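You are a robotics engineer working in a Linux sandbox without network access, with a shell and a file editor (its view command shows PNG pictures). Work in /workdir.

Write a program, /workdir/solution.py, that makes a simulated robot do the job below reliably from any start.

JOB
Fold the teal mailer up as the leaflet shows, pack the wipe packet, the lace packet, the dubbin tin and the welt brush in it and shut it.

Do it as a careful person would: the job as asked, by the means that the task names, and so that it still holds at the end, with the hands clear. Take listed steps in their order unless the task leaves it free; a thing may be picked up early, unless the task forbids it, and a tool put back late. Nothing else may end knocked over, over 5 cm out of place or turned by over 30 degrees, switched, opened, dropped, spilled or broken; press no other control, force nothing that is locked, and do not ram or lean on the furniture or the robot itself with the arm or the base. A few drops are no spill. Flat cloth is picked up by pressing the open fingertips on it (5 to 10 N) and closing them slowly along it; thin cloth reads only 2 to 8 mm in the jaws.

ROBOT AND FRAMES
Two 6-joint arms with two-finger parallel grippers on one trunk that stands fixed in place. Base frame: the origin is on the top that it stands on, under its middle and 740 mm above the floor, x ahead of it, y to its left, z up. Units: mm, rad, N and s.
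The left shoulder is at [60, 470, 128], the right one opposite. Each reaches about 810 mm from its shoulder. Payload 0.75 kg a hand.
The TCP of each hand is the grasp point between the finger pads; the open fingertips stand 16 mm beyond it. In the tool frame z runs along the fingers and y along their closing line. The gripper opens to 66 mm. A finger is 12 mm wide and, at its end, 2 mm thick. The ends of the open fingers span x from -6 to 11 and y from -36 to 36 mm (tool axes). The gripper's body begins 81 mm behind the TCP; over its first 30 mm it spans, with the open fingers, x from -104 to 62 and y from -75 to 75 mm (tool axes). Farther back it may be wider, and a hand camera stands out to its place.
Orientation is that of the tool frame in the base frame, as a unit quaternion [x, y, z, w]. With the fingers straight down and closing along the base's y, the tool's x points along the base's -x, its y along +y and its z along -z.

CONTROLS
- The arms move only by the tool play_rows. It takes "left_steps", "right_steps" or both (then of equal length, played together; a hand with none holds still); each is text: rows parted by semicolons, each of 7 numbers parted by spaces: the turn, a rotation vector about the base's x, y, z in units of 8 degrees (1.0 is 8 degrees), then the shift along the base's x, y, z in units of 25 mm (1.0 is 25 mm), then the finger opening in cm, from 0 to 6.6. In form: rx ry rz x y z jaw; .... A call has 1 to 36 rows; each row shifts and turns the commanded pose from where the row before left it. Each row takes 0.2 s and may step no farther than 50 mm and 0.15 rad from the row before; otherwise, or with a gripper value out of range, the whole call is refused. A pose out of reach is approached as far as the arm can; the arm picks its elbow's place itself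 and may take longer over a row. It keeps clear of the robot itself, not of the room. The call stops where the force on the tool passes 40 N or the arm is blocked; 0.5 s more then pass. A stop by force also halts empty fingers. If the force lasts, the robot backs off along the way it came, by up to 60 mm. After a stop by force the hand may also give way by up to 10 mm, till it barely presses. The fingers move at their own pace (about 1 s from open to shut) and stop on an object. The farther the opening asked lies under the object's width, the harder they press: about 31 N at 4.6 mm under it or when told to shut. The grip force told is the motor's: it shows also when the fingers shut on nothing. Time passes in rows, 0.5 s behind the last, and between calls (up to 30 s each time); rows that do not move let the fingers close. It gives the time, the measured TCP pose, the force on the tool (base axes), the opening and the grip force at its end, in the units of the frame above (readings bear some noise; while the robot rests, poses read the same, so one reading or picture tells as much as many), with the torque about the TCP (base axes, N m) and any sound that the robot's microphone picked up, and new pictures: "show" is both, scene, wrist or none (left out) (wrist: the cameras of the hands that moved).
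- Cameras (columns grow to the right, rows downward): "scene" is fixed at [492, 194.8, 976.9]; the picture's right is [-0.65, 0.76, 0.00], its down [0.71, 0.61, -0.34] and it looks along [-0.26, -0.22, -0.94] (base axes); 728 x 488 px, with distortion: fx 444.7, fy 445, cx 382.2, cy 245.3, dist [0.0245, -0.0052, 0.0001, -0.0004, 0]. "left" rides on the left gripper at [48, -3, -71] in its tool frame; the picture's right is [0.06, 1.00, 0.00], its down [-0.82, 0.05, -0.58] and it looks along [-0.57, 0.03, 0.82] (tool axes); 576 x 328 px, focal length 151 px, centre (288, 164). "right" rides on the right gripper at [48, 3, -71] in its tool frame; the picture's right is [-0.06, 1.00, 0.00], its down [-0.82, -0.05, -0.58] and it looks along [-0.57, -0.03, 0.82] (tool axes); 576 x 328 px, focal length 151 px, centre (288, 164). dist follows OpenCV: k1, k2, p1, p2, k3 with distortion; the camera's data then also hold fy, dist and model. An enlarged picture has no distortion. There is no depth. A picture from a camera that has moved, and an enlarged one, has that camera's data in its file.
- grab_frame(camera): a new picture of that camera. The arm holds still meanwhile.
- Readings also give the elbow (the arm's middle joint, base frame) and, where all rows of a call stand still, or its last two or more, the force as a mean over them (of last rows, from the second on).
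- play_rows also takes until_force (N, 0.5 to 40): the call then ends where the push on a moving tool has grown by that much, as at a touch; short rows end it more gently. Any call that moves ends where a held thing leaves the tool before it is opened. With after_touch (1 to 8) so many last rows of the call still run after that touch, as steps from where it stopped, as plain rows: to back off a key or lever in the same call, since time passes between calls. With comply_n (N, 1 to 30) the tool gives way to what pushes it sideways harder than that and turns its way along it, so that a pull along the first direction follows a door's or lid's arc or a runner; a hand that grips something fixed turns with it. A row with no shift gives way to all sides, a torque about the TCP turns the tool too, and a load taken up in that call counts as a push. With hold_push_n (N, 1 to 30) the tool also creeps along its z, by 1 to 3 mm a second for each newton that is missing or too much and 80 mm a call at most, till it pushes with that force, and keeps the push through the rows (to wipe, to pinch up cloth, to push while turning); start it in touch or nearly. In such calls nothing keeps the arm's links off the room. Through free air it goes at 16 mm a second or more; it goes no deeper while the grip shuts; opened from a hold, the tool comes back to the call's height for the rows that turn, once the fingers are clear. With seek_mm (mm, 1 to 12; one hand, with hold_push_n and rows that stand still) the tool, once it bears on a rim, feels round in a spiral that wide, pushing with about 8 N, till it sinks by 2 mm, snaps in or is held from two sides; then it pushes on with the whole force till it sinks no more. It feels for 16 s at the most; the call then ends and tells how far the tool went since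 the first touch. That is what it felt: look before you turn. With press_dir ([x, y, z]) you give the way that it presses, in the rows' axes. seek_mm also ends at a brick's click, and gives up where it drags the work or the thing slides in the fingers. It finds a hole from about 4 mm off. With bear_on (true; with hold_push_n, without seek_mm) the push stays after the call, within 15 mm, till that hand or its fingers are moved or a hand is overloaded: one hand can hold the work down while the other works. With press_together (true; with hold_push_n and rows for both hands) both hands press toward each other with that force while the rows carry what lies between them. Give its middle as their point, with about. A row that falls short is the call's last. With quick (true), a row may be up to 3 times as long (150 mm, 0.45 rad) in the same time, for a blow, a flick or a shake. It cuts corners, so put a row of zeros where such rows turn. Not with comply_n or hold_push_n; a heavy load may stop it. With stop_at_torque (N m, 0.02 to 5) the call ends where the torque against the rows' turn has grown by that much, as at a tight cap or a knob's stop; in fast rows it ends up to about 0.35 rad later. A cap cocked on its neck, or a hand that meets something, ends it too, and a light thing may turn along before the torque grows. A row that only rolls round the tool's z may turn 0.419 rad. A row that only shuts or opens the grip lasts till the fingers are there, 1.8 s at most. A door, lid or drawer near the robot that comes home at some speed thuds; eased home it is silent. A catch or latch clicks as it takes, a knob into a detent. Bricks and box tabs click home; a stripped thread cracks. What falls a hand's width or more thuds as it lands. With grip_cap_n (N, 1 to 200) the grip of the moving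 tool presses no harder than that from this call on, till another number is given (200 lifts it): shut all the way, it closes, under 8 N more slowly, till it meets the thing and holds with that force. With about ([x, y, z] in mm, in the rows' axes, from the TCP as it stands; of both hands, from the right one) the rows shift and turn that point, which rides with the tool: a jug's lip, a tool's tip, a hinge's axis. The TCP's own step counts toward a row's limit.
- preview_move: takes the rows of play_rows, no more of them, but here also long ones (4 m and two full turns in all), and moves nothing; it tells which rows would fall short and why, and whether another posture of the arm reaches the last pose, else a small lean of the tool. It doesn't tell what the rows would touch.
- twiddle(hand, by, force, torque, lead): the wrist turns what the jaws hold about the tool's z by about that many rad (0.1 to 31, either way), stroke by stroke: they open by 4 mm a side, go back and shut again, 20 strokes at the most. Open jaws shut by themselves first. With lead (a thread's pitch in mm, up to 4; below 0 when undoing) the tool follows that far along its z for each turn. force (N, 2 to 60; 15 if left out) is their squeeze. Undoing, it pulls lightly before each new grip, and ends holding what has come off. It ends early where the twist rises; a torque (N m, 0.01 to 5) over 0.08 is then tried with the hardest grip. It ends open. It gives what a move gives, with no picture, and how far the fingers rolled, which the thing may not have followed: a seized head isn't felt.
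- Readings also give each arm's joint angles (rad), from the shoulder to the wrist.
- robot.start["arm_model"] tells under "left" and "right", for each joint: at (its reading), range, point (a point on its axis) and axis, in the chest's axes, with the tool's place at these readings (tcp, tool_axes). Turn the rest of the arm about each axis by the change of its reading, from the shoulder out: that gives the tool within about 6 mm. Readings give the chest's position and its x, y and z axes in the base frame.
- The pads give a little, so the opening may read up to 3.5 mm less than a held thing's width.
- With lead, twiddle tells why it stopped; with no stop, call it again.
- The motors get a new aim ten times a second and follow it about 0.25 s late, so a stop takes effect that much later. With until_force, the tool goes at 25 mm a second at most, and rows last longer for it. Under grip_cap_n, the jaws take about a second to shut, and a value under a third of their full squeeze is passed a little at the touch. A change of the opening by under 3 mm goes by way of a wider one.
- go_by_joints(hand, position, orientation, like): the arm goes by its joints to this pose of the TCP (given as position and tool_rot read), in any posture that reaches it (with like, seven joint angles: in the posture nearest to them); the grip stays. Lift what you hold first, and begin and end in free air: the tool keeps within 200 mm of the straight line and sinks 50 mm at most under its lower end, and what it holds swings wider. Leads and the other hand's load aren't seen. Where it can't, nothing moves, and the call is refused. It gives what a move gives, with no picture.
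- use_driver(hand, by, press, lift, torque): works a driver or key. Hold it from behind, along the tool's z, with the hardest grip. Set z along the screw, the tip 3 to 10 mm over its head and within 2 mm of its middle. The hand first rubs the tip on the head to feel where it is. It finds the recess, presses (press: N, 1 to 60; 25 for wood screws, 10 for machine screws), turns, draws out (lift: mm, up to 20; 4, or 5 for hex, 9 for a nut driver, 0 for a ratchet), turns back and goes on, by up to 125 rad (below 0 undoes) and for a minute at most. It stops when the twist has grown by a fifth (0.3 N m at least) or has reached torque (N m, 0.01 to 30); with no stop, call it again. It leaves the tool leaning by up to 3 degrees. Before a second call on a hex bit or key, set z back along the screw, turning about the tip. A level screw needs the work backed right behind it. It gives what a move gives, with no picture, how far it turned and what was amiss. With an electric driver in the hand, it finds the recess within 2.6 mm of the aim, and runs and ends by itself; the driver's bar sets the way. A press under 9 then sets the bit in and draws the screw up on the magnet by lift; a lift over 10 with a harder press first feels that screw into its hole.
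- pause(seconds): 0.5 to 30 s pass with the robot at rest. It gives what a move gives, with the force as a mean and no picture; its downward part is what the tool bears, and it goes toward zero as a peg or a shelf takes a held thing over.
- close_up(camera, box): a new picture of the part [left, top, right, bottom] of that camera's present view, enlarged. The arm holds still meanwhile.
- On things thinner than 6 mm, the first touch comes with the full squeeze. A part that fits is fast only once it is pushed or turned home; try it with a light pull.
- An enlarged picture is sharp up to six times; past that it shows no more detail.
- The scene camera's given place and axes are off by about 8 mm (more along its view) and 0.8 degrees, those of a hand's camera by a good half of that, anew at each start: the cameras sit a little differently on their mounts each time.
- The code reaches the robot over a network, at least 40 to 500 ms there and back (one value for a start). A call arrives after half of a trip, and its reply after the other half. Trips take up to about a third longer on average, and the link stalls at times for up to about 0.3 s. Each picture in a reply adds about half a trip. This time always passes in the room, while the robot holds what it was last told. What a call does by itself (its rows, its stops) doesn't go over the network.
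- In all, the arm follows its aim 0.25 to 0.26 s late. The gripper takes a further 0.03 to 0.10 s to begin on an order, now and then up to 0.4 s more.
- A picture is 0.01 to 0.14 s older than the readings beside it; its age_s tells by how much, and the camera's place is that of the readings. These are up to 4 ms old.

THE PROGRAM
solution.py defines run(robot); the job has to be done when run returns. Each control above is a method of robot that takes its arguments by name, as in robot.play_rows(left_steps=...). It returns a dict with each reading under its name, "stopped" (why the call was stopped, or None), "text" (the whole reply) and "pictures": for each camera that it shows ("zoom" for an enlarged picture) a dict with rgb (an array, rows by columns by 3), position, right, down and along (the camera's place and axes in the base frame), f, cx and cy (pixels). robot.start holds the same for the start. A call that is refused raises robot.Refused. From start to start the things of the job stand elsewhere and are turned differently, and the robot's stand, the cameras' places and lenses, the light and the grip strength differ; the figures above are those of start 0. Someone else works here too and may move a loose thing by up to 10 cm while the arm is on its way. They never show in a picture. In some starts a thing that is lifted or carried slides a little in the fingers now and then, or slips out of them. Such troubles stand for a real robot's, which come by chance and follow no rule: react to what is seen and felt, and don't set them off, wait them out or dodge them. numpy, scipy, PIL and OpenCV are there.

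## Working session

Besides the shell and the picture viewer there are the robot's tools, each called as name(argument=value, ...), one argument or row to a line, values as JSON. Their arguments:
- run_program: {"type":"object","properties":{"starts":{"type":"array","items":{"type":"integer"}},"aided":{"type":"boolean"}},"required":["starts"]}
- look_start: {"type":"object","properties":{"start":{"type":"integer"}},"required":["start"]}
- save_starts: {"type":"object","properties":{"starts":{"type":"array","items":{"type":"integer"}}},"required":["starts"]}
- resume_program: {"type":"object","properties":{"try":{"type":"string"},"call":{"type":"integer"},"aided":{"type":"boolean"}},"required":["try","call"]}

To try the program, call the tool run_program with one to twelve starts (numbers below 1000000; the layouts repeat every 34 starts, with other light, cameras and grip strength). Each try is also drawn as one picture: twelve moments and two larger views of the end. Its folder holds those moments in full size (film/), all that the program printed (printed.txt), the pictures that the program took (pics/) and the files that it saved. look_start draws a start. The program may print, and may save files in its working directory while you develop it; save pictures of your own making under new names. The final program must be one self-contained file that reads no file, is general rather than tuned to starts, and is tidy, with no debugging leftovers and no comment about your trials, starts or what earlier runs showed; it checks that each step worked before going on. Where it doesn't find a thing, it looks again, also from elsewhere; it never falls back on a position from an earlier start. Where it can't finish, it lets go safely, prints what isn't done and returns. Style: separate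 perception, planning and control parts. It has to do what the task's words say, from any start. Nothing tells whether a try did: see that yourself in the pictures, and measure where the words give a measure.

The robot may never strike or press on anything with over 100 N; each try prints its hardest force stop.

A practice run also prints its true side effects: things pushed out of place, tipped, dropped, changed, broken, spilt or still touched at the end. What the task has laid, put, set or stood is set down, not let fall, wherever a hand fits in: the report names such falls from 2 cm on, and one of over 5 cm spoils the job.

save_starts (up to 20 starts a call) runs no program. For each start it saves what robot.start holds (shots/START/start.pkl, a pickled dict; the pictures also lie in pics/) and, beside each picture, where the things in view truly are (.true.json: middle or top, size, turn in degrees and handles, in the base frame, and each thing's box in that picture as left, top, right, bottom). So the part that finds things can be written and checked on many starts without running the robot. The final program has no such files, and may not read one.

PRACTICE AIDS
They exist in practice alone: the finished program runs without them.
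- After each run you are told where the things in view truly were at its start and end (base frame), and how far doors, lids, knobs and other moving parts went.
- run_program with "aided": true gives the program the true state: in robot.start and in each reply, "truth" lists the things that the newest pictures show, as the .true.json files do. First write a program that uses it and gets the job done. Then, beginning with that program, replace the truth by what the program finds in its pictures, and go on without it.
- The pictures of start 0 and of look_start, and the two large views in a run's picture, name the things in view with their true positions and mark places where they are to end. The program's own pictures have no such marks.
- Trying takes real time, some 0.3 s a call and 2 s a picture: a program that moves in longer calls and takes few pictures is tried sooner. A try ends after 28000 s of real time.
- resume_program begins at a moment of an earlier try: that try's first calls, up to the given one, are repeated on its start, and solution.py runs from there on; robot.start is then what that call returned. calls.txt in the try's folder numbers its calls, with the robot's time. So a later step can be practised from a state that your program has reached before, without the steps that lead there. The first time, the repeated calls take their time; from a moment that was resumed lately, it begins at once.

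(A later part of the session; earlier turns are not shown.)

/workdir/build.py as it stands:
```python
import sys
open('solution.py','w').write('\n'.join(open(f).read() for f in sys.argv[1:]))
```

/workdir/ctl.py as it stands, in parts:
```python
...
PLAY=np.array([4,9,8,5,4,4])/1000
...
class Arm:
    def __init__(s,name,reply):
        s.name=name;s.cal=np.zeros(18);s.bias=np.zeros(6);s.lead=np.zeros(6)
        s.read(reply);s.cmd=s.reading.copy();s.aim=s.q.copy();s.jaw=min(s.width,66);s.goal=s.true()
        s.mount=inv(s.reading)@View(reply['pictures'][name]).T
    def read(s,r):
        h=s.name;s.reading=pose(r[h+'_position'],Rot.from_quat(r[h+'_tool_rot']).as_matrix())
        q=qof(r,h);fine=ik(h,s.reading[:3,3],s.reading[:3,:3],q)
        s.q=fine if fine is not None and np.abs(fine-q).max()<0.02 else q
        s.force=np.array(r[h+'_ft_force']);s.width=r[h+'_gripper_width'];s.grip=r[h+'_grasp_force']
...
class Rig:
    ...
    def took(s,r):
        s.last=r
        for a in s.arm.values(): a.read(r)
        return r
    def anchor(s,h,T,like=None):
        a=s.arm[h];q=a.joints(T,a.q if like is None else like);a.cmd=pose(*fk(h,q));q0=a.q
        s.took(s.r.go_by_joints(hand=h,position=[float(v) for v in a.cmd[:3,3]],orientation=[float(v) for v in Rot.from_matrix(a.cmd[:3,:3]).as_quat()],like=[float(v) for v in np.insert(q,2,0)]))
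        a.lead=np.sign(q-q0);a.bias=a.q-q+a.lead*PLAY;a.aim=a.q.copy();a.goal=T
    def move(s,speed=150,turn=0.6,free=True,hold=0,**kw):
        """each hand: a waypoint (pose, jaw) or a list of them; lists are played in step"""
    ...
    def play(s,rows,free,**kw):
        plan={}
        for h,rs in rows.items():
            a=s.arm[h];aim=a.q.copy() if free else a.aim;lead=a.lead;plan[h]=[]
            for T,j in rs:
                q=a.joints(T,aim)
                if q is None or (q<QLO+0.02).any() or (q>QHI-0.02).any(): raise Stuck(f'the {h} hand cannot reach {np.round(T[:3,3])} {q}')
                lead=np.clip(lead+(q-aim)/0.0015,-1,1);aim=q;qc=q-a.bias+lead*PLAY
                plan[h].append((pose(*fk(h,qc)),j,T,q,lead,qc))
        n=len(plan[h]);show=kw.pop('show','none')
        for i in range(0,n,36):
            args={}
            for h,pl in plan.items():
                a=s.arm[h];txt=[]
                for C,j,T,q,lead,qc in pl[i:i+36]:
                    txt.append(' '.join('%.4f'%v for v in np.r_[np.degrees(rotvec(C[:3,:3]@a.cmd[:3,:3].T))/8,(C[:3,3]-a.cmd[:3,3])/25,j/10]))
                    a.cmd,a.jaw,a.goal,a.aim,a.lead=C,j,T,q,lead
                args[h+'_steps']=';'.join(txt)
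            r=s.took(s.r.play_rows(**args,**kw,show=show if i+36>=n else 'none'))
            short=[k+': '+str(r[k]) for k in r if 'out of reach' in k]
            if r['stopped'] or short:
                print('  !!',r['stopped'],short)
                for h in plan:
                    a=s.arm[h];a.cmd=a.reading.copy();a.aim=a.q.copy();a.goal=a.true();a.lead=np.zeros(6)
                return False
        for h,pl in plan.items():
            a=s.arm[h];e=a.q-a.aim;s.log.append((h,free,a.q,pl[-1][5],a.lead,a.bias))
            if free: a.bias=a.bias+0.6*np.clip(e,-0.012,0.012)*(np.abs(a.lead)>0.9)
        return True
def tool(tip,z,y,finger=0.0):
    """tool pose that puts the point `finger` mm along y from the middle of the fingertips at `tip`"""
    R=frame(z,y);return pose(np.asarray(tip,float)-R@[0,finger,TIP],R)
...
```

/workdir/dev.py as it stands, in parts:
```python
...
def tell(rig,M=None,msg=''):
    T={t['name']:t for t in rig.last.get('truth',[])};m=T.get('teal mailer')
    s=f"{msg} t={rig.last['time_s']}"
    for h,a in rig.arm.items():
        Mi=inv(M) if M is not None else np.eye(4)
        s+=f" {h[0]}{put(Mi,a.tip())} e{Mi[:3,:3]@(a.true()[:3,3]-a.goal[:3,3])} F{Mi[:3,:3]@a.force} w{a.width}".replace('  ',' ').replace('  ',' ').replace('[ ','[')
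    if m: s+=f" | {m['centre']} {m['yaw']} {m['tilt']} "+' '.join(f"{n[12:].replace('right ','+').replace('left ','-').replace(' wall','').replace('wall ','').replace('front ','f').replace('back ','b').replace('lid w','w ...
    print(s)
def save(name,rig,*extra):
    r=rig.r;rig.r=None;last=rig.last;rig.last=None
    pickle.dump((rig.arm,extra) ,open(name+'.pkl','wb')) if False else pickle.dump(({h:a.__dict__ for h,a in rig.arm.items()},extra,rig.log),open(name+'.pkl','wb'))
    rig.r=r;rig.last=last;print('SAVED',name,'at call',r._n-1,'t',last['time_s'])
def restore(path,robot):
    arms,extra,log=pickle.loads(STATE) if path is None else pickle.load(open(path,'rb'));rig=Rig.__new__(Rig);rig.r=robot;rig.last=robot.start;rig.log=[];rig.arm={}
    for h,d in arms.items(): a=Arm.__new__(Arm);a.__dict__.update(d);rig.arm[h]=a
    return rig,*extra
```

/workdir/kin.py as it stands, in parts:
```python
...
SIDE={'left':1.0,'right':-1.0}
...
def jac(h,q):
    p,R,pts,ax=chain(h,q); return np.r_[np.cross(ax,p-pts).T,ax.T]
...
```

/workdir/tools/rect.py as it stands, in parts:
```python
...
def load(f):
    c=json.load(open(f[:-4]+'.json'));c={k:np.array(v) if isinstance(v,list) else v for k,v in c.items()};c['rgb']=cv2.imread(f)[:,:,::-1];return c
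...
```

View /workdir/view/m.png

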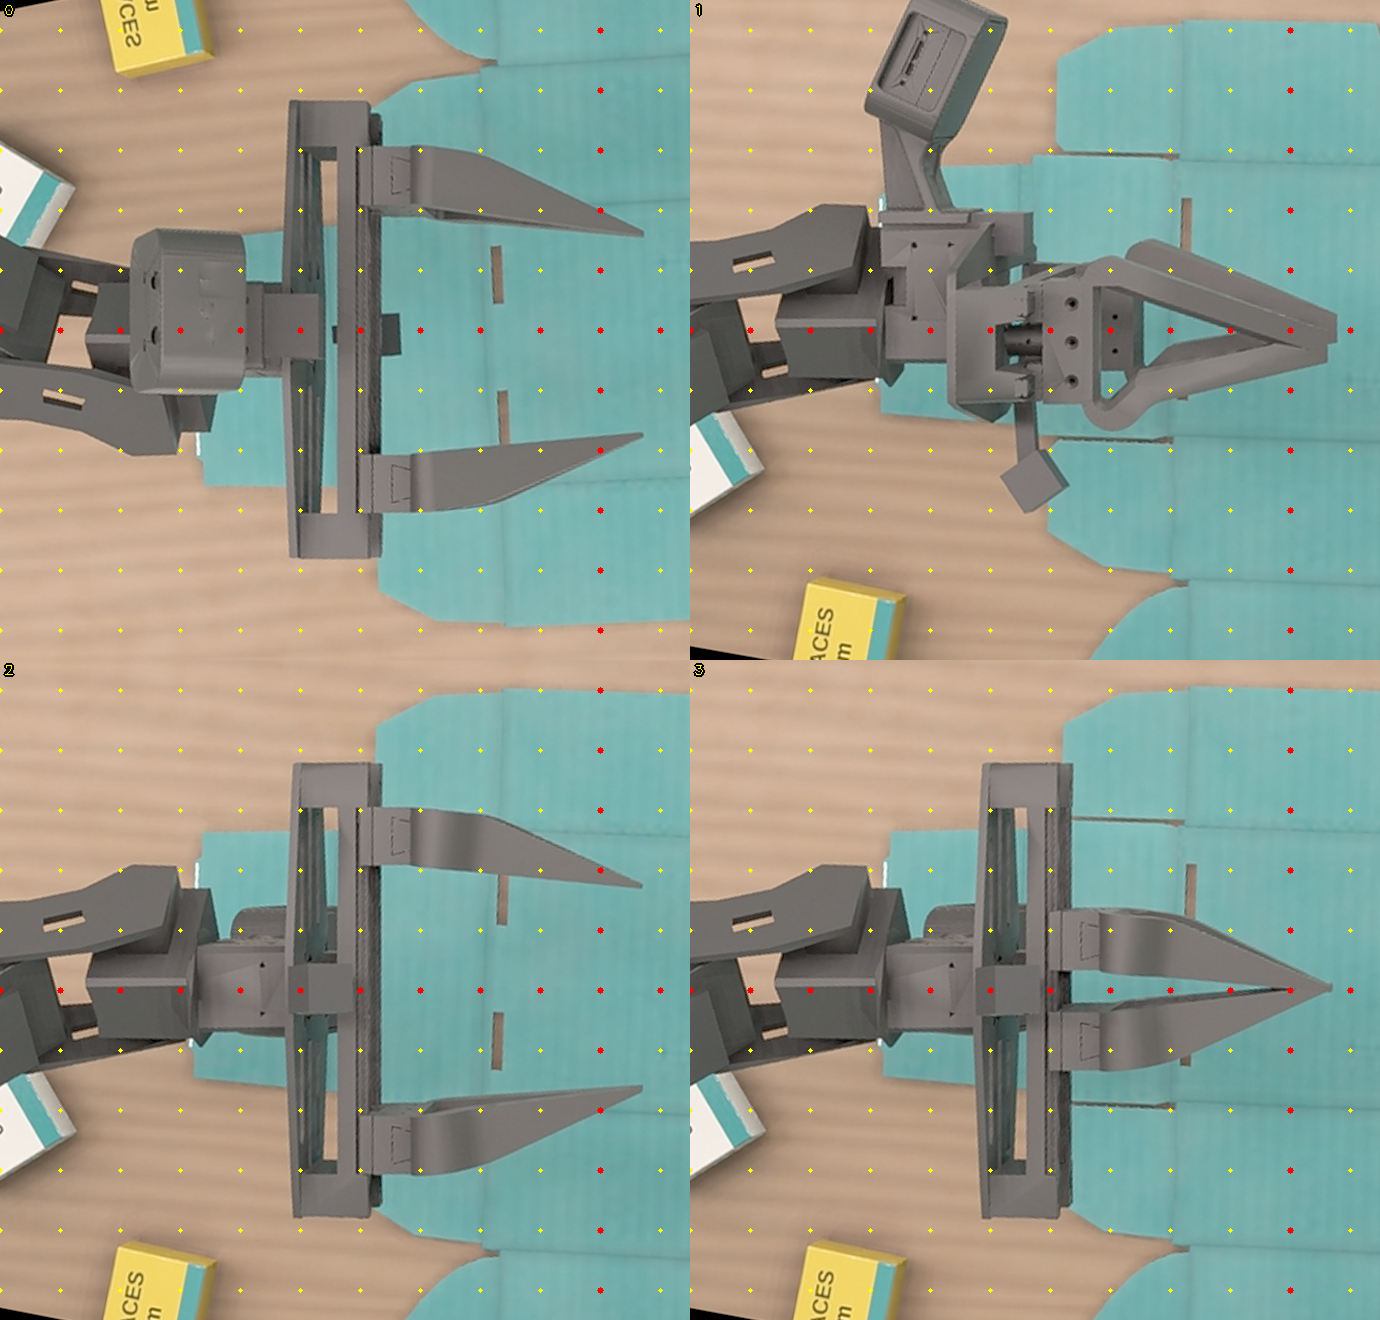

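```bash
cd /workdir
python3 - <<'E'
s=open('ctl.py').read()
s=s.replace("s.bias=np.zeros(6);s.lead","s.bias=np.array([0,10,7,0,0,0])/1000;s.lead").replace("a.lead=np.sign(q-q0);a.bias=a.q-q+a.lead*PLAY;","a.lead=np.sign(q-q0);").replace("a.bias+0.6*","a.bias+0.3*")
s=s.replace("s.log.append((h,free,a.q,pl[-1][5],a.lead,a.bias))","s.log.append((h,free,a.q,pl[-1][5],a.lead,a.bias,a.force,r[h+'_torque']))")
open('ctl.py','w').write(s)
E
cat > e.py <<'E'
def run(robot):
    rig,M,SC=restore('/workdir/runs/008_start23/cal.pkl',robot)
    def H(z,j=0): return (M@tool([0,-50,z],[0,.5,-1],[0,1,0]),j)
    def S(y,z,t=45,j=30): return (M@tool([0,y,z],[0,-np.sin(np.radians(t)),-np.cos(np.radians(t))],[0,1,0],j/2+1),j)
    rig.move(left=S(240,60),right=H(60),show='scene');tell(rig,M)
    for z in (15,8,5,3,1,-1): rig.move(left=S(235,z),right=H(z+2),speed=30,free=z>4);tell(rig,M)
    for z in (-3,-6): rig.move(right=H(z),speed=30,free=False);tell(rig,M)
    rig.move(left=S(235,0.5),free=False);tell(rig,M)
    for y,z in [(228,.5),(223,.5),(222,5),(220,12),(210,25),(190,40),(160,50),(130,55),(110,55)]:
        rig.move(left=S(y,z),speed=20,free=False);tell(rig,M)
    rig.move(left=S(230,50),speed=60,show='scene');tell(rig,M)
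    for i in range(2): rig.took(robot.pause(seconds=10));tell(rig,M)
    save('x',rig)
E
python3 build.py kin.py model.py ctl.py dev.py e.py
```

```text
(no output)
```

resume_program(
  try="008_start23",
  call=9,
  aided=true,
)

```text
start 23: the program ran to its end; ended at 93 s after 22 calls; force stops 1, the hardest at 40 N; side effects: kit mailer is still touched; picture: runs/011_start23/film.png
truly, at the start (base frame, mm): teal mailer middle [228.0, 7.0, 2.0], turned 88.0 degrees; wipe packet middle [173.0, 325.0, 9.0], turned 32.0 degrees; teal mailer inside top [224.0, 7.0, 3.0], turned 88.0 degrees; lace packet middle [69.0, 249.0, 9.0], turned -11.0 degrees; dubbin tin middle [171.0, -372.0, 9.0], turned -29.0 degrees; welt brush middle [247.0, -301.0, 10.0], turned 85.0 degrees; teal mailer left front ear middle [313.0, -117.0, 2.0], turned to -0.0 degrees (shut 90.0, open 0.0); teal mailer right front ear middle [320.0, 125.0, 2.0], turned to -0.0 degrees (shut 90.0, open 0.0); teal mailer left inner wall middle [222.0, -190.0, 2.0], turned to 0.0 degrees (shut 90.0, open 0.0); teal mailer front wall middle [317.0, 4.0, 2.0], turned to 0.0 degrees (shut 90.0, open 0.0); teal mailer left wall top middle [223.0, -156.0, 2.0], turned to 0.0 degrees (shut 90.0, open 0.0); teal mailer left outer wall middle [224.0, -122.0, 2.0], turned to -0.0 degrees (shut 90.0, open 0.0); teal mailer right outer wall middle [232.0, 135.0, 2.0], turned to -0.0 degrees (shut 90.0, open 0.0); teal mailer right wall top middle [233.0, 169.0, 2.0], turned to 0.0 degrees (shut 90.0, open 0.0); teal mailer right inner wall middle [234.0, 203.0, 2.0], turned to 0.0 degrees (shut 90.0, open 0.0); teal mailer right back ear middle [143.0, 130.0, 2.0], turned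 to 0.0 degrees (shut 90.0, open 0.0)
truly, at the end (base frame, mm): teal mailer middle [232.0, 3.0, 2.0], turned 87.0 degrees; wipe packet middle [173.0, 325.0, 9.0], turned 32.0 degrees; teal mailer inside top [228.0, 3.0, 3.0], turned 87.0 degrees; lace packet middle [69.0, 249.0, 9.0], turned -11.0 degrees; dubbin tin middle [171.0, -372.0, 9.0], turned -29.0 degrees; welt brush middle [247.0, -301.0, 10.0], turned 85.0 degrees; teal mailer left outer wall middle [226.0, -126.0, 2.0], turned to 0.1 degrees (shut 90.0, open 0.0); teal mailer right inner wall middle [242.0, 199.0, 2.0], turned to 0.3 degrees (shut 90.0, open 0.0); teal mailer right wall top middle [240.0, 165.0, 2.0], turned to 0.1 degrees (shut 90.0, open 0.0); teal mailer front wall middle [321.0, -2.0, 2.0], turned to 0.2 degrees (shut 90.0, open 0.0); teal mailer back wall middle [143.0, 7.0, 2.0], turned to -0.0 degrees (shut 90.0, open 0.0); teal mailer left wall top middle [224.0, -160.0, 2.0], turned to -0.0 degrees (shut 90.0, open 0.0); teal mailer left front ear middle [314.0, -123.0, 2.0], turned to 0.1 degrees (shut 90.0, open 0.0); teal mailer left back ear middle [138.0, -114.0, 2.0], turned to 0.1 degrees (shut 90.0, open 0.0); teal mailer right outer wall middle [238.0, 132.0, 2.0], turned to -0.0 degrees (shut 90.0, open 0.0); teal mailer left inner wall middle [222.0, -193.0, 2.0], turned to -0.0 degrees (shut 90.0, open 0.0)
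truly, parts that move: teal mailer left front ear turns from 90 (shut) to 0 (open) degrees: -0 at the start, -0 to 0.1 on the way, 0.1 at the end; teal mailer right front ear turns from 90 (shut) to 0 (open) degrees: -0 at the start, -0 to -0 on the way, 0 at the end; teal mailer left inner wall turns from 90 (shut) to 0 (open) degrees: 0 at the start, 0 to 0 on the way, -0 at the end; teal mailer front wall turns from 90 (shut) to 0 (open) degrees: 0 at the start, 0 to 0.2 on the way, 0.2 at the end; teal mailer left wall top turns from 90 (shut) to 0 (open) degrees: 0 at the start, 0 to 0 on the way, -0 at the end; teal mailer left outer wall turns from 90 (shut) to 0 (open) degrees: -0 at the start, -0 to 0.2 on the way, 0.1 at the end; teal mailer right outer wall turns from 90 (shut) to 0 (open) degrees: -0 at the start, -0.1 to 1.1 on the way, -0 at the end; teal mailer right wall top turns from 90 (shut) to 0 (open) degrees: 0 at the start, 0 to 7.4 on the way, 0.1 at the end
1.9] F[-1.3 -1.1 4.2] w0.0 | [228.0, 7.0, 2.0] 88.0 0 
 t=45.5 l[-0.4 224.5 12.2] e[-0.4 0.8 1.8] F[-5.4 8.2 16. ] w29.2 r[2.6 -47.7 2.9] e[2.5 2.1 5.8] F[-1.6 -3.8 12.2] w0.0 | [229.0, 9.0, 2.0] 88.0 0 
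 t=46.7 l[-0.4 224.5 12.2] e[-0.4 0.8 1.8] F[-4.9 8.8 16.5] w29.1 r[2.9 -46.6 2.8] e[2.7 3.1 8.7] F[-1.7 -5.3 15.3] w0.0 | [229.0, 10.0, 2.0] 88.0 0 
 t=47.9 l[-0.4 224.4 12.4] e[-0.5 0.7 0.5] F[1.4 -0.6 0.4] w29.3 r[2.9 -46.6 2.7] e[2.7 3.1 8.6] F[-2.4 -5.6 17.7] w0.0 | [229.0, 10.0, 2.0] 88.0 0 
 t=49.5 l[2.6 220.5 12.4] e[2.4 3.8 0.5] F[-7.1 14.6 16.7] w29.6 r[2.9 -46.5 2.8] e[2.7 3.1 8.7] F[-1.2 -3.5 15.2] w0.0 | [229.0, 10.0, 2.0] 88.0 0 
 t=51.0 l[3.4 217.8 12.2] e[3.2 6.1 0.3] F[-10.9 21.1 20.1] w29.9 r[2.9 -46.5 2.7] e[2.7 3.1 8.6] F[-0.9 -4.7 16.1] w0.0 | [230.0, 10.0, 2.0] 88.0 0 
 t=52.5 l[3.4 216.9 12.8] e[3.3 6.1 -3.4] F[-0.3 10.8 -3.4] w31.2 r[3. -46.5 2.7] e[2.9 3.1 8.5] F[-1.3 -5.3 16.9] w0.0 | [230.0, 10.0, 2.0] 88.0 0 
 t=53.9 l[3.8 216.6 18.4] e[3.6 7.8 -4.7] F[-1.2 10.2 -1.3] w31.3 r[3. -46.5 2.7] e[2.9 3.1 8.5] F[-1.6 -6. 16.2] w0.0 | [230.0, 10.0, 2.0] 88.0 0 +inner=2 +outer=1 +top=2
 t=56.0 l[7. 212.5 30.2] e[6.7 13.6 -5.9] F[-2.2 19.6 1.9] w32.0 r[3.7 -47.5 2.7] e[3.5 2.2 8.5] F[-2.5 -9.1 19. ] w0.0 | [231.0, 9.0, 2.0] 88.0 0 +inner=9 +top=7
  !! stopped in row 4 (right hand): the force on the tool passed its limit at 40 N (the readings are from after the stop); the commanded pose is now the measured one []
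 t=57.7 l[11.6 208.7 36.5] e[0. 0. 0.] F[-1.1 -0.2 1.1] w29.8 r[5.3 -47.6 4.4] e[5.1 2.1 10.2] F[-0.1 0.6 -0.4] w0.0 | [232.0, 3.0, 2.0] 87.0 0 
 t=62.1 l[1. 150.1 59.8] e[1. 1.4 -1.4] F[-1.5 2.8 1.1] w29.8 r[5.2 -47.6 4.2] e[5. 2. 10.1] F[0.2 -0.7 0.2] w0.0 | [232.0, 3.0, 2.0] 87.0 0 
 t=64.7 l[-0.6 119.4 65.9] e[-0.5 0.7 -0.4] F[-2.4 1.6 0.2] w29.8 r[5.2 -47.7 4.1] e[5. 1.9 10. ] F[-0.4 -0.3 -0.2] w0.0 | [232.0, 3.0, 2.0] 87.0 0 
 t=66.9 l[-0.6 99.6 65.8] e[-0.5 0.8 -0.4] F[-1.9 1.6 0.8] w29.8 r[5.1 -47.7 4. ] e[4.9 1.9 9.9] F[-0.6 0.3 0.6] w0.0 | [232.0, 3.0, 2.0] 87.0 0 
 t=70.2 l[-0.9 217.1 63.7] e[-0.9 -1.5 2.3] F[2.7 -1.1 -2.1] w29.8 r[5.1 -47.9 3.9] e[4.9 1.8 9.7] F[-0.7 0.3 0. ] w0.0 | [232.0, 3.0, 2.0] 87.0 0 
 t=81.4 l[-2. 218.7 63.6] e[-2. 0. 2.2] F[1.9 -0.1 -1.1] w29.8 r[5.3 -48. 3.7] e[5.1 1.7 9.6] F[0.3 -1.1 0.4] w0.0 | [232.0, 3.0, 2.0] 87.0 0 
 t=92.4 l[-2.4 218.8 63.6] e[-2.3 0.2 2.2] F[1.3 0.2 -0.4] w29.8 r[5.3 -48. 3.7] e[5.1 1.7 9.6] F[-0.5 -0.2 0.9] w0.0 | [232.0, 3.0, 2.0] 87.0 0 
SAVED x at call 22 t 92.4
```

```bash
cd /workdir; head -12 $(ls -d runs/* | tail -1)/printed.txt
```

```text
 t=34.7 l[1.9 229.8 71.3] e[1.9 1. 0.1] F[0.8 0. 2.8] w29.9 r[-2. -49.2 58.4] e[-2. 0.9 -1.6] F[-1. -2.2 0.3] w0.0 | [228.0, 7.0, 2.0] 88.0 0 
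 t=37.6 l[0.7 223.2 27. ] e[0.7 -0.5 0.7] F[0.9 -0.3 1.7] w29.9 r[0.7 -51.5 15.7] e[0.8 -1.4 -1.3] F[0.6 -0.3 1.8] w0.0 | [228.0, 7.0, 2.0] 88.0 0 
 t=39.0 l[0.9 223.9 19.4] e[0.9 0.2 0.2] F[1.2 -0.7 1.4] w29.9 r[-1.1 -49.9 8.5] e[-1.1 0.2 -1.5] F[0.7 0.2 2.3] w0.0 | [228.0, 7.0, 2.0] 88.0 0 
 t=40.3 l[0.7 223.7 15.6] e[0.6 -0.1 -0.7] F[1.1 -0.5 1.8] w29.9 r[0. -50.6 6.3] e[0.1 -0.5 -0.7] F[-0.1 0.5 2. ] w0.0 | [228.0, 7.0, 2.0] 88.0 0 
 t=41.7 l[-0.5 223.9 13.8] e[-0.6 0.2 -0.5] F[0.9 0.7 2.3] w29.9 r[1. -50.5 4.1] e[1. -0.4 -0.9] F[0.6 0.4 1. ] w0.0 | [228.0, 7.0, 2.0] 88.0 0 
 t=43.0 l[-0.5 224.2 12.5] e[-0.6 0.5 0.2] F[-2. 2.8 7.7] w29.7 r[1.3 -50.4 3. ] e[1.2 -0.4 -0. ] F[-0. 0.6 3. ] w0.0 | [228.0, 7.0, 2.0] 88.0 0 
 t=44.3 l[-0.4 224.4 12.2] e[-0.5 0.7 1.8] F[-6.1 9.3 17.3] w29.2 r[1.7 -49.7 2.9] e[1.6 0.2 1.9] F[-1.3 -1.1 4.2] w0.0 | [228.0, 7.0, 2.0] 88.0 0 
 t=45.5 l[-0.4 224.5 12.2] e[-0.4 0.8 1.8] F[-5.4 8.2 16. ] w29.2 r[2.6 -47.7 2.9] e[2.5 2.1 5.8] F[-1.6 -3.8 12.2] w0.0 | [229.0, 9.0, 2.0] 88.0 0 
 t=46.7 l[-0.4 224.5 12.2] e[-0.4 0.8 1.8] F[-4.9 8.8 16.5] w29.1 r[2.9 -46.6 2.8] e[2.7 3.1 8.7] F[-1.7 -5.3 15.3] w0.0 | [229.0, 10.0, 2.0] 88.0 0 
 t=47.9 l[-0.4 224.4 12.4] e[-0.5 0.7 0.5] F[1.4 -0.6 0.4] w29.3 r[2.9 -46.6 2.7] e[2.7 3.1 8.6] F[-2.4 -5.6 17.7] w0.0 | [229.0, 10.0, 2.0] 88.0 0 
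 t=49.5 l[2.6 220.5 12.4] e[2.4 3.8 0.5] F[-7.1 14.6 16.7] w29.6 r[2.9 -46.5 2.8] e[2.7 3.1 8.7] F[-1.2 -3.5 15.2] w0.0 | [229.0, 10.0, 2.0] 88.0 0 
 t=51.0 l[3.4 217.8 12.2] e[3.2 6.1 0.3] F[-10.9 21.1 20.1] w29.9 r[2.9 -46.5 2.7] e[2.7 3.1 8.6] F[-0.9 -4.7 16.1] w0.0 | [230.0, 10.0, 2.0] 88.0 0 
```

```bash
cd /workdir; cat > tools/stiff.py <<'E'
import sys; sys.path.insert(0,'.')
from kin import *
import pickle
np.set_printoptions(precision=2,suppress=True,linewidth=200)
log=sum([pickle.load(open(f,'rb'))[2] for f in sys.argv[1:]],[])
for h in SIDE:
    L=[l for l in log if l[0]==h and len(l)>6]
    E=np.array([l[3]-l[2] for l in L]);tau=np.array([-jac(h,l[2]).T@np.r_[l[6]/1000,l[7]] for l in L])
    for j in range(6):
        A=np.c_[E[:,j],np.ones(len(E))];c=np.linalg.lstsq(A,tau[:,j],rcond=None)[0]
        print(h,j,'K %.1f bias %.1f'%(c[0],c[1]/c[0]*1000),'res %.2f'%(A@c-tau[:,j]).std(),'range %.1f mrad'%(np.ptp(E[:,j])*1000))
E
python3 tools/stiff.py runs/011_start23/x.pkl
```

```text
left 0 K 42.1 bias 3.3 res 0.46 range 62.8 mrad
left 1 K 103.1 bias 8.3 res 0.68 range 34.8 mrad
left 2 K 160.7 bias 2.3 res 0.76 range 30.0 mrad
left 3 K 41.8 bias -2.2 res 0.52 range 32.4 mrad
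left 4 K 109.9 bias 0.0 res 0.53 range 17.7 mrad
left 5 K 0.7 bias -5.4 res 0.05 range 26.7 mrad
right 0 K 61.0 bias 0.3 res 0.20 range 4.7 mrad
right 1 K 315.4 bias 7.3 res 0.47 range 18.7 mrad
right 2 K 161.6 bias 3.5 res 0.57 range 15.2 mrad
right 3 K 8.9 bias -13.1 res 0.06 range 21.1 mrad
right 4 K 1.1 bias -8.3 res 0.20 range 9.8 mrad
right 5 K 0.9 bias 29.8 res 0.02 range 20.6 mrad
```

```bash
cd /workdir; cat > tools/stiff2.py <<'E'
import sys; sys.path.insert(0,'.')
from kin import *
import pickle
np.set_printoptions(precision=2,suppress=True,linewidth=200)
log=sum([pickle.load(open(f,'rb'))[2] for f in sys.argv[1:]],[])
for h in SIDE:
    for l in [l for l in log if l[0]==h and len(l)>6][:17 if h=='left' else 9]:
        print(h,np.round((l[3]-l[2])*1000+[0,10,7,0,0,0]),-jac(h,l[2]).T@np.r_[l[6]/1000,l[7]],l[6],l[7])
E
python3 tools/stiff2.py runs/011_start23/x.pkl
```

```text
left [ -2.  10.  13.  20.  -4. -11.] [ 0.09  0.7   0.96 -0.24 -0.07  0.04] [0.8 0.  2.8] [0.0, 0.04, -0.09]
left [  1.  14.  10.  10.  -0. -10.] [ 0.11  0.5   0.72 -0.2  -0.1   0.01] [ 0.9 -0.3  1.7] [-0.04, 0.04, -0.05]
left [ -4.  12.  13.  18.  -2. -11.] [ 0.09  0.46  0.82 -0.2  -0.07  0.02] [ 1.2 -0.7  1.4] [-0.01, 0.04, -0.07]
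left [-6. 11.  9.  4.  4. -5.] [ 0.15  0.58  0.84 -0.18  0.02  0.04] [ 1.1 -0.5  1.8] [0.09, -0.04, -0.02]
left [-5. 13.  5.  1.  4. -2.] [ 0.26  0.64  0.65 -0.08  0.    0.07] [0.9 0.7 2.3] [0.06, -0.04, -0.06]
left [ -3.  15.   7.  10.   1. -15.] [ 0.03  1.53  0.18  0.02 -0.62  0.01] [-1.9  2.9  7.7] [0.21, -0.03, -0.01]
left [  0.  22.   5.  12.  -3. -20.] [ 0.2   3.06 -0.79  0.31 -1.52 -0.05] [-5.8  9.5 17.3] [0.34, 0.08, -0.03]
left [ 0. -3. -0. -5. -1. -1.] [ 0.18  0.28  0.71 -0.21 -0.01  0.01] [ 1.4 -0.6  0.4] [-0.1, 0.04, -0.04]
left [ 24.  15. -11.  12.  -7.  -0.] [ 0.94  2.62 -2.22  0.75 -1.05 -0.1 ] [-6.6 14.8 16.7] [0.36, 0.11, 0.01]
left [ 32.  18. -14.  16.  -6.  -4.] [ 1.14  2.75 -4.25  1.36 -1.25 -0.12] [-10.2  21.4  20.1] [0.46, 0.17, -0.03]
left [ 26. -12.  -9.  12.   5.  -1.] [ 1.79 -1.6  -3.    1.06  1.37 -0.03] [ 0.  10.8 -3.4] [0.16, 0.06, -0.02]
left [ 30. -13. -13.  10.   7.   6.] [ 1.54 -1.02 -2.72  1.    1.05 -0.01] [-0.9 10.2 -1.3] [0.23, -0.05, 0.04]
left [ 52.  -9. -17.  27.   5.   6.] [ 2.86 -0.82 -4.38  1.82  1.11  0.02] [-1.6 19.7  1.9] [0.38, 0.1, -0.14]
left [10.  8. -8. -0. -3.  5.] [ 0.08  0.19 -0.74  0.23 -0.11  0.03] [-1.4  2.8  1.1] [0.07, -0.09, 0.04]
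left [ 7. 10. -6.  5. -9. -4.] [-0.57 -0.12 -0.98  0.15 -0.55 -0.  ] [-2.3  1.7  0.2] [-0.03, 0.09, -0.08]
left [  7.  10.  -4.  14. -11. -16.] [-0.4   0.13 -0.66  0.04 -0.47 -0.04] [-1.8  1.7  0.8] [-0.04, 0.11, -0.04]
left [-11.   1.  12.   3.   6. -20.] [ 0.52 -0.31  0.58 -0.11  0.67 -0.02] [ 2.7 -1.2 -2.1] [0.01, -0.07, 0.09]
right [ -2.   4.  -2.  15. -10. -11.] [-0.16 -0.08 -0.82  0.05 -0.51  0.03] [-1.1 -2.2  0.3] [-0.07, 0.04, 0.05]
right [-0.  6.  8.  0. -8. -1.] [ 0.28  0.66  0.41  0.02  0.03 -0.01] [ 0.6 -0.3  1.8] [-0.13, 0.06, 0.02]
right [  1.   4.  11.  11.  -8. -10.] [ 0.25  0.97  0.78 -0.    0.17 -0.  ] [0.7 0.2 2.3] [-0.11, 0.03, 0.01]
right [ -4.   5.  11.  11. -12. -13.] [-0.15  0.88  0.7  -0.06  0.12  0.02] [-0.1  0.5  2. ] [-0.06, 0.02, 0.03]
right [ -2.   3.  11.  12.  -8. -11.] [ 0.15  0.44  0.46 -0.    0.11  0.01] [0.6 0.4 1. ] [-0.06, 0.06, 0.04]
right [ -2.   7.   8.   9.  -4. -10.] [-0.15  1.31  1.02 -0.07  0.17  0.03] [0.  0.6 3. ] [-0.09, 0.04, 0.05]
right [-1. 11.  8.  4. -2. -3.] [-0.42  1.64  0.61 -0.11 -0.13  0.02] [-1.3 -1.1  4.2] [-0.05, 0.07, 0.06]
right [ 0. 17. 11. -6. -2.  8.] [-0.2   4.92  2.05 -0.18 -0.03  0.04] [-1.7 -3.7 12.2] [-0.1, 0.11, 0.1]
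right [-1. 22. 13. -0. -4. -1.] [-0.08  6.16  2.44 -0.2  -0.07  0.05] [-1.9 -5.2 15.3] [-0.09, 0.17, 0.14]
```

```bash
cd /workdir && ls -la && cat build.py && cat kin.py
```

```text
total 96
drwxr-xr-x  8 agent agent  4096 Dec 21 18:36 .
drwxr-xr-x 22 root  root   4096 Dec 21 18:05 ..
-rw-r--r--  1 agent agent    90 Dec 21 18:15 build.py
-rw-r--r--  1 agent agent  7328 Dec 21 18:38 ctl.py
-rw-r--r--  1 agent agent  1569 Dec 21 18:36 dev.py
-rw-r--r--  1 agent agent   863 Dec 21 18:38 e.py
-rw-r--r--  1 agent agent  1864 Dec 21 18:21 kin.py
-rw-r--r--  1 agent agent  2425 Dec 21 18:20 lib0.py
-rw-r--r--  1 agent agent  8357 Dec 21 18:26 model.py
drwxr-xr-x  2 agent agent  4096 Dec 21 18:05 pics
drwxr-xr-x 11 agent agent  4096 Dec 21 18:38 runs
drwxr-xr-x 36 agent agent  4096 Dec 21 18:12 shots
-rw-r--r--  1 agent agent 19985 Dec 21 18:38 solution.py
drwxr-xr-x  3 agent agent  4096 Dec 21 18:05 start0
drwxr-xr-x  2 agent agent  4096 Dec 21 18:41 tools
drwxr-xr-x  2 agent agent  4096 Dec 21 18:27 view
import sys
open('solution.py','w').write('\n'.join(open(f).read() for f in sys.argv[1:]))
import numpy as np
from scipy.spatial.transform import Rotation as Rot
SIDE={'left':1.0,'right':-1.0}
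def rx(a): c,s=np.cos(a),np.sin(a); return np.array([[1,0,0],[0,c,-s],[0,s,c]])
def ry(a): c,s=np.cos(a),np.sin(a); return np.array([[c,0,s],[0,1,0],[-s,0,c]])
def rz(a): c,s=np.cos(a),np.sin(a); return np.array([[c,-s,0],[s,c,0],[0,0,1]])
UPPER,FORE,HAND,BEND=305.85,300.0,199.7,1.3748
FLANGE=np.array([[0,0,1.],[0,1,0],[-1,0,0]])
QLO=np.array([-3.054,-1.815,0.035,-3.054,-1.832,-3.054]);QHI=np.array([3.054,1.221,3.106,3.054,2.199,3.054])
def chain(h,q):
    m=-SIDE[h]
    sh=np.array([60,470*SIDE[h],128.])
    R0=rz(m*q[0]); el=sh+R0@ry(q[1]-BEND)[:,0]*UPPER
    R2=R0@ry(q[1]+q[2]-np.pi/2); wr=el+R2[:,0]*FORE
    R3=R2@rx(m*q[3]); R4=R3@ry(q[4]); R=R4@rx(m*q[5])@FLANGE
    pts=np.array([sh,sh,el,wr,wr,wr]); ax=np.array([[0,0,m],R0[:,1],R0[:,1],m*R2[:,0],R3[:,1],m*R4[:,0]])
    return wr+R[:,2]*HAND,R,pts,ax
def fk(h,q): return chain(h,q)[:2]
def jac(h,q):
    p,R,pts,ax=chain(h,q); return np.r_[np.cross(ax,p-pts).T,ax.T]
def ik(h,p,R,near):
    m=-SIDE[h]
    w=p-R[:,2]*HAND-np.array([60,470*SIDE[h],128.])
    d=np.linalg.norm(w)
    if d>UPPER+FORE-0.5: return None
    q0=m*np.arctan2(w[1],w[0]); e=np.arctan2(w[2],np.hypot(w[0],w[1]))
    a=np.arccos((UPPER**2+d*d-FORE**2)/(2*UPPER*d)); b=np.arccos((FORE**2+d*d-UPPER**2)/(2*FORE*d))
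    q1=BEND-(e+a); q2=np.pi/2-q1-(e-b)
    W=(rz(m*q0)@ry(q1+q2-np.pi/2)).T@R@FLANGE.T
    best=None
    for s in (1,-1):
        q4=s*np.arccos(np.clip(W[0,0],-1,1)); q3=np.arctan2(s*W[1,0],-s*W[2,0]); q5=np.arctan2(s*W[0,1],s*W[0,2])
        q=np.array([q0,q1,q2,m*q3,q4,m*q5])
        q[[3,5]]+=2*np.pi*np.round((near-q)[[3,5]]/(2*np.pi))
        if best is None or np.abs(q-near).sum()<np.abs(best-near).sum(): best=q
    return best
def qof(r,h): return np.delete(np.array(r[h+'_joint angles'],float),2)
```

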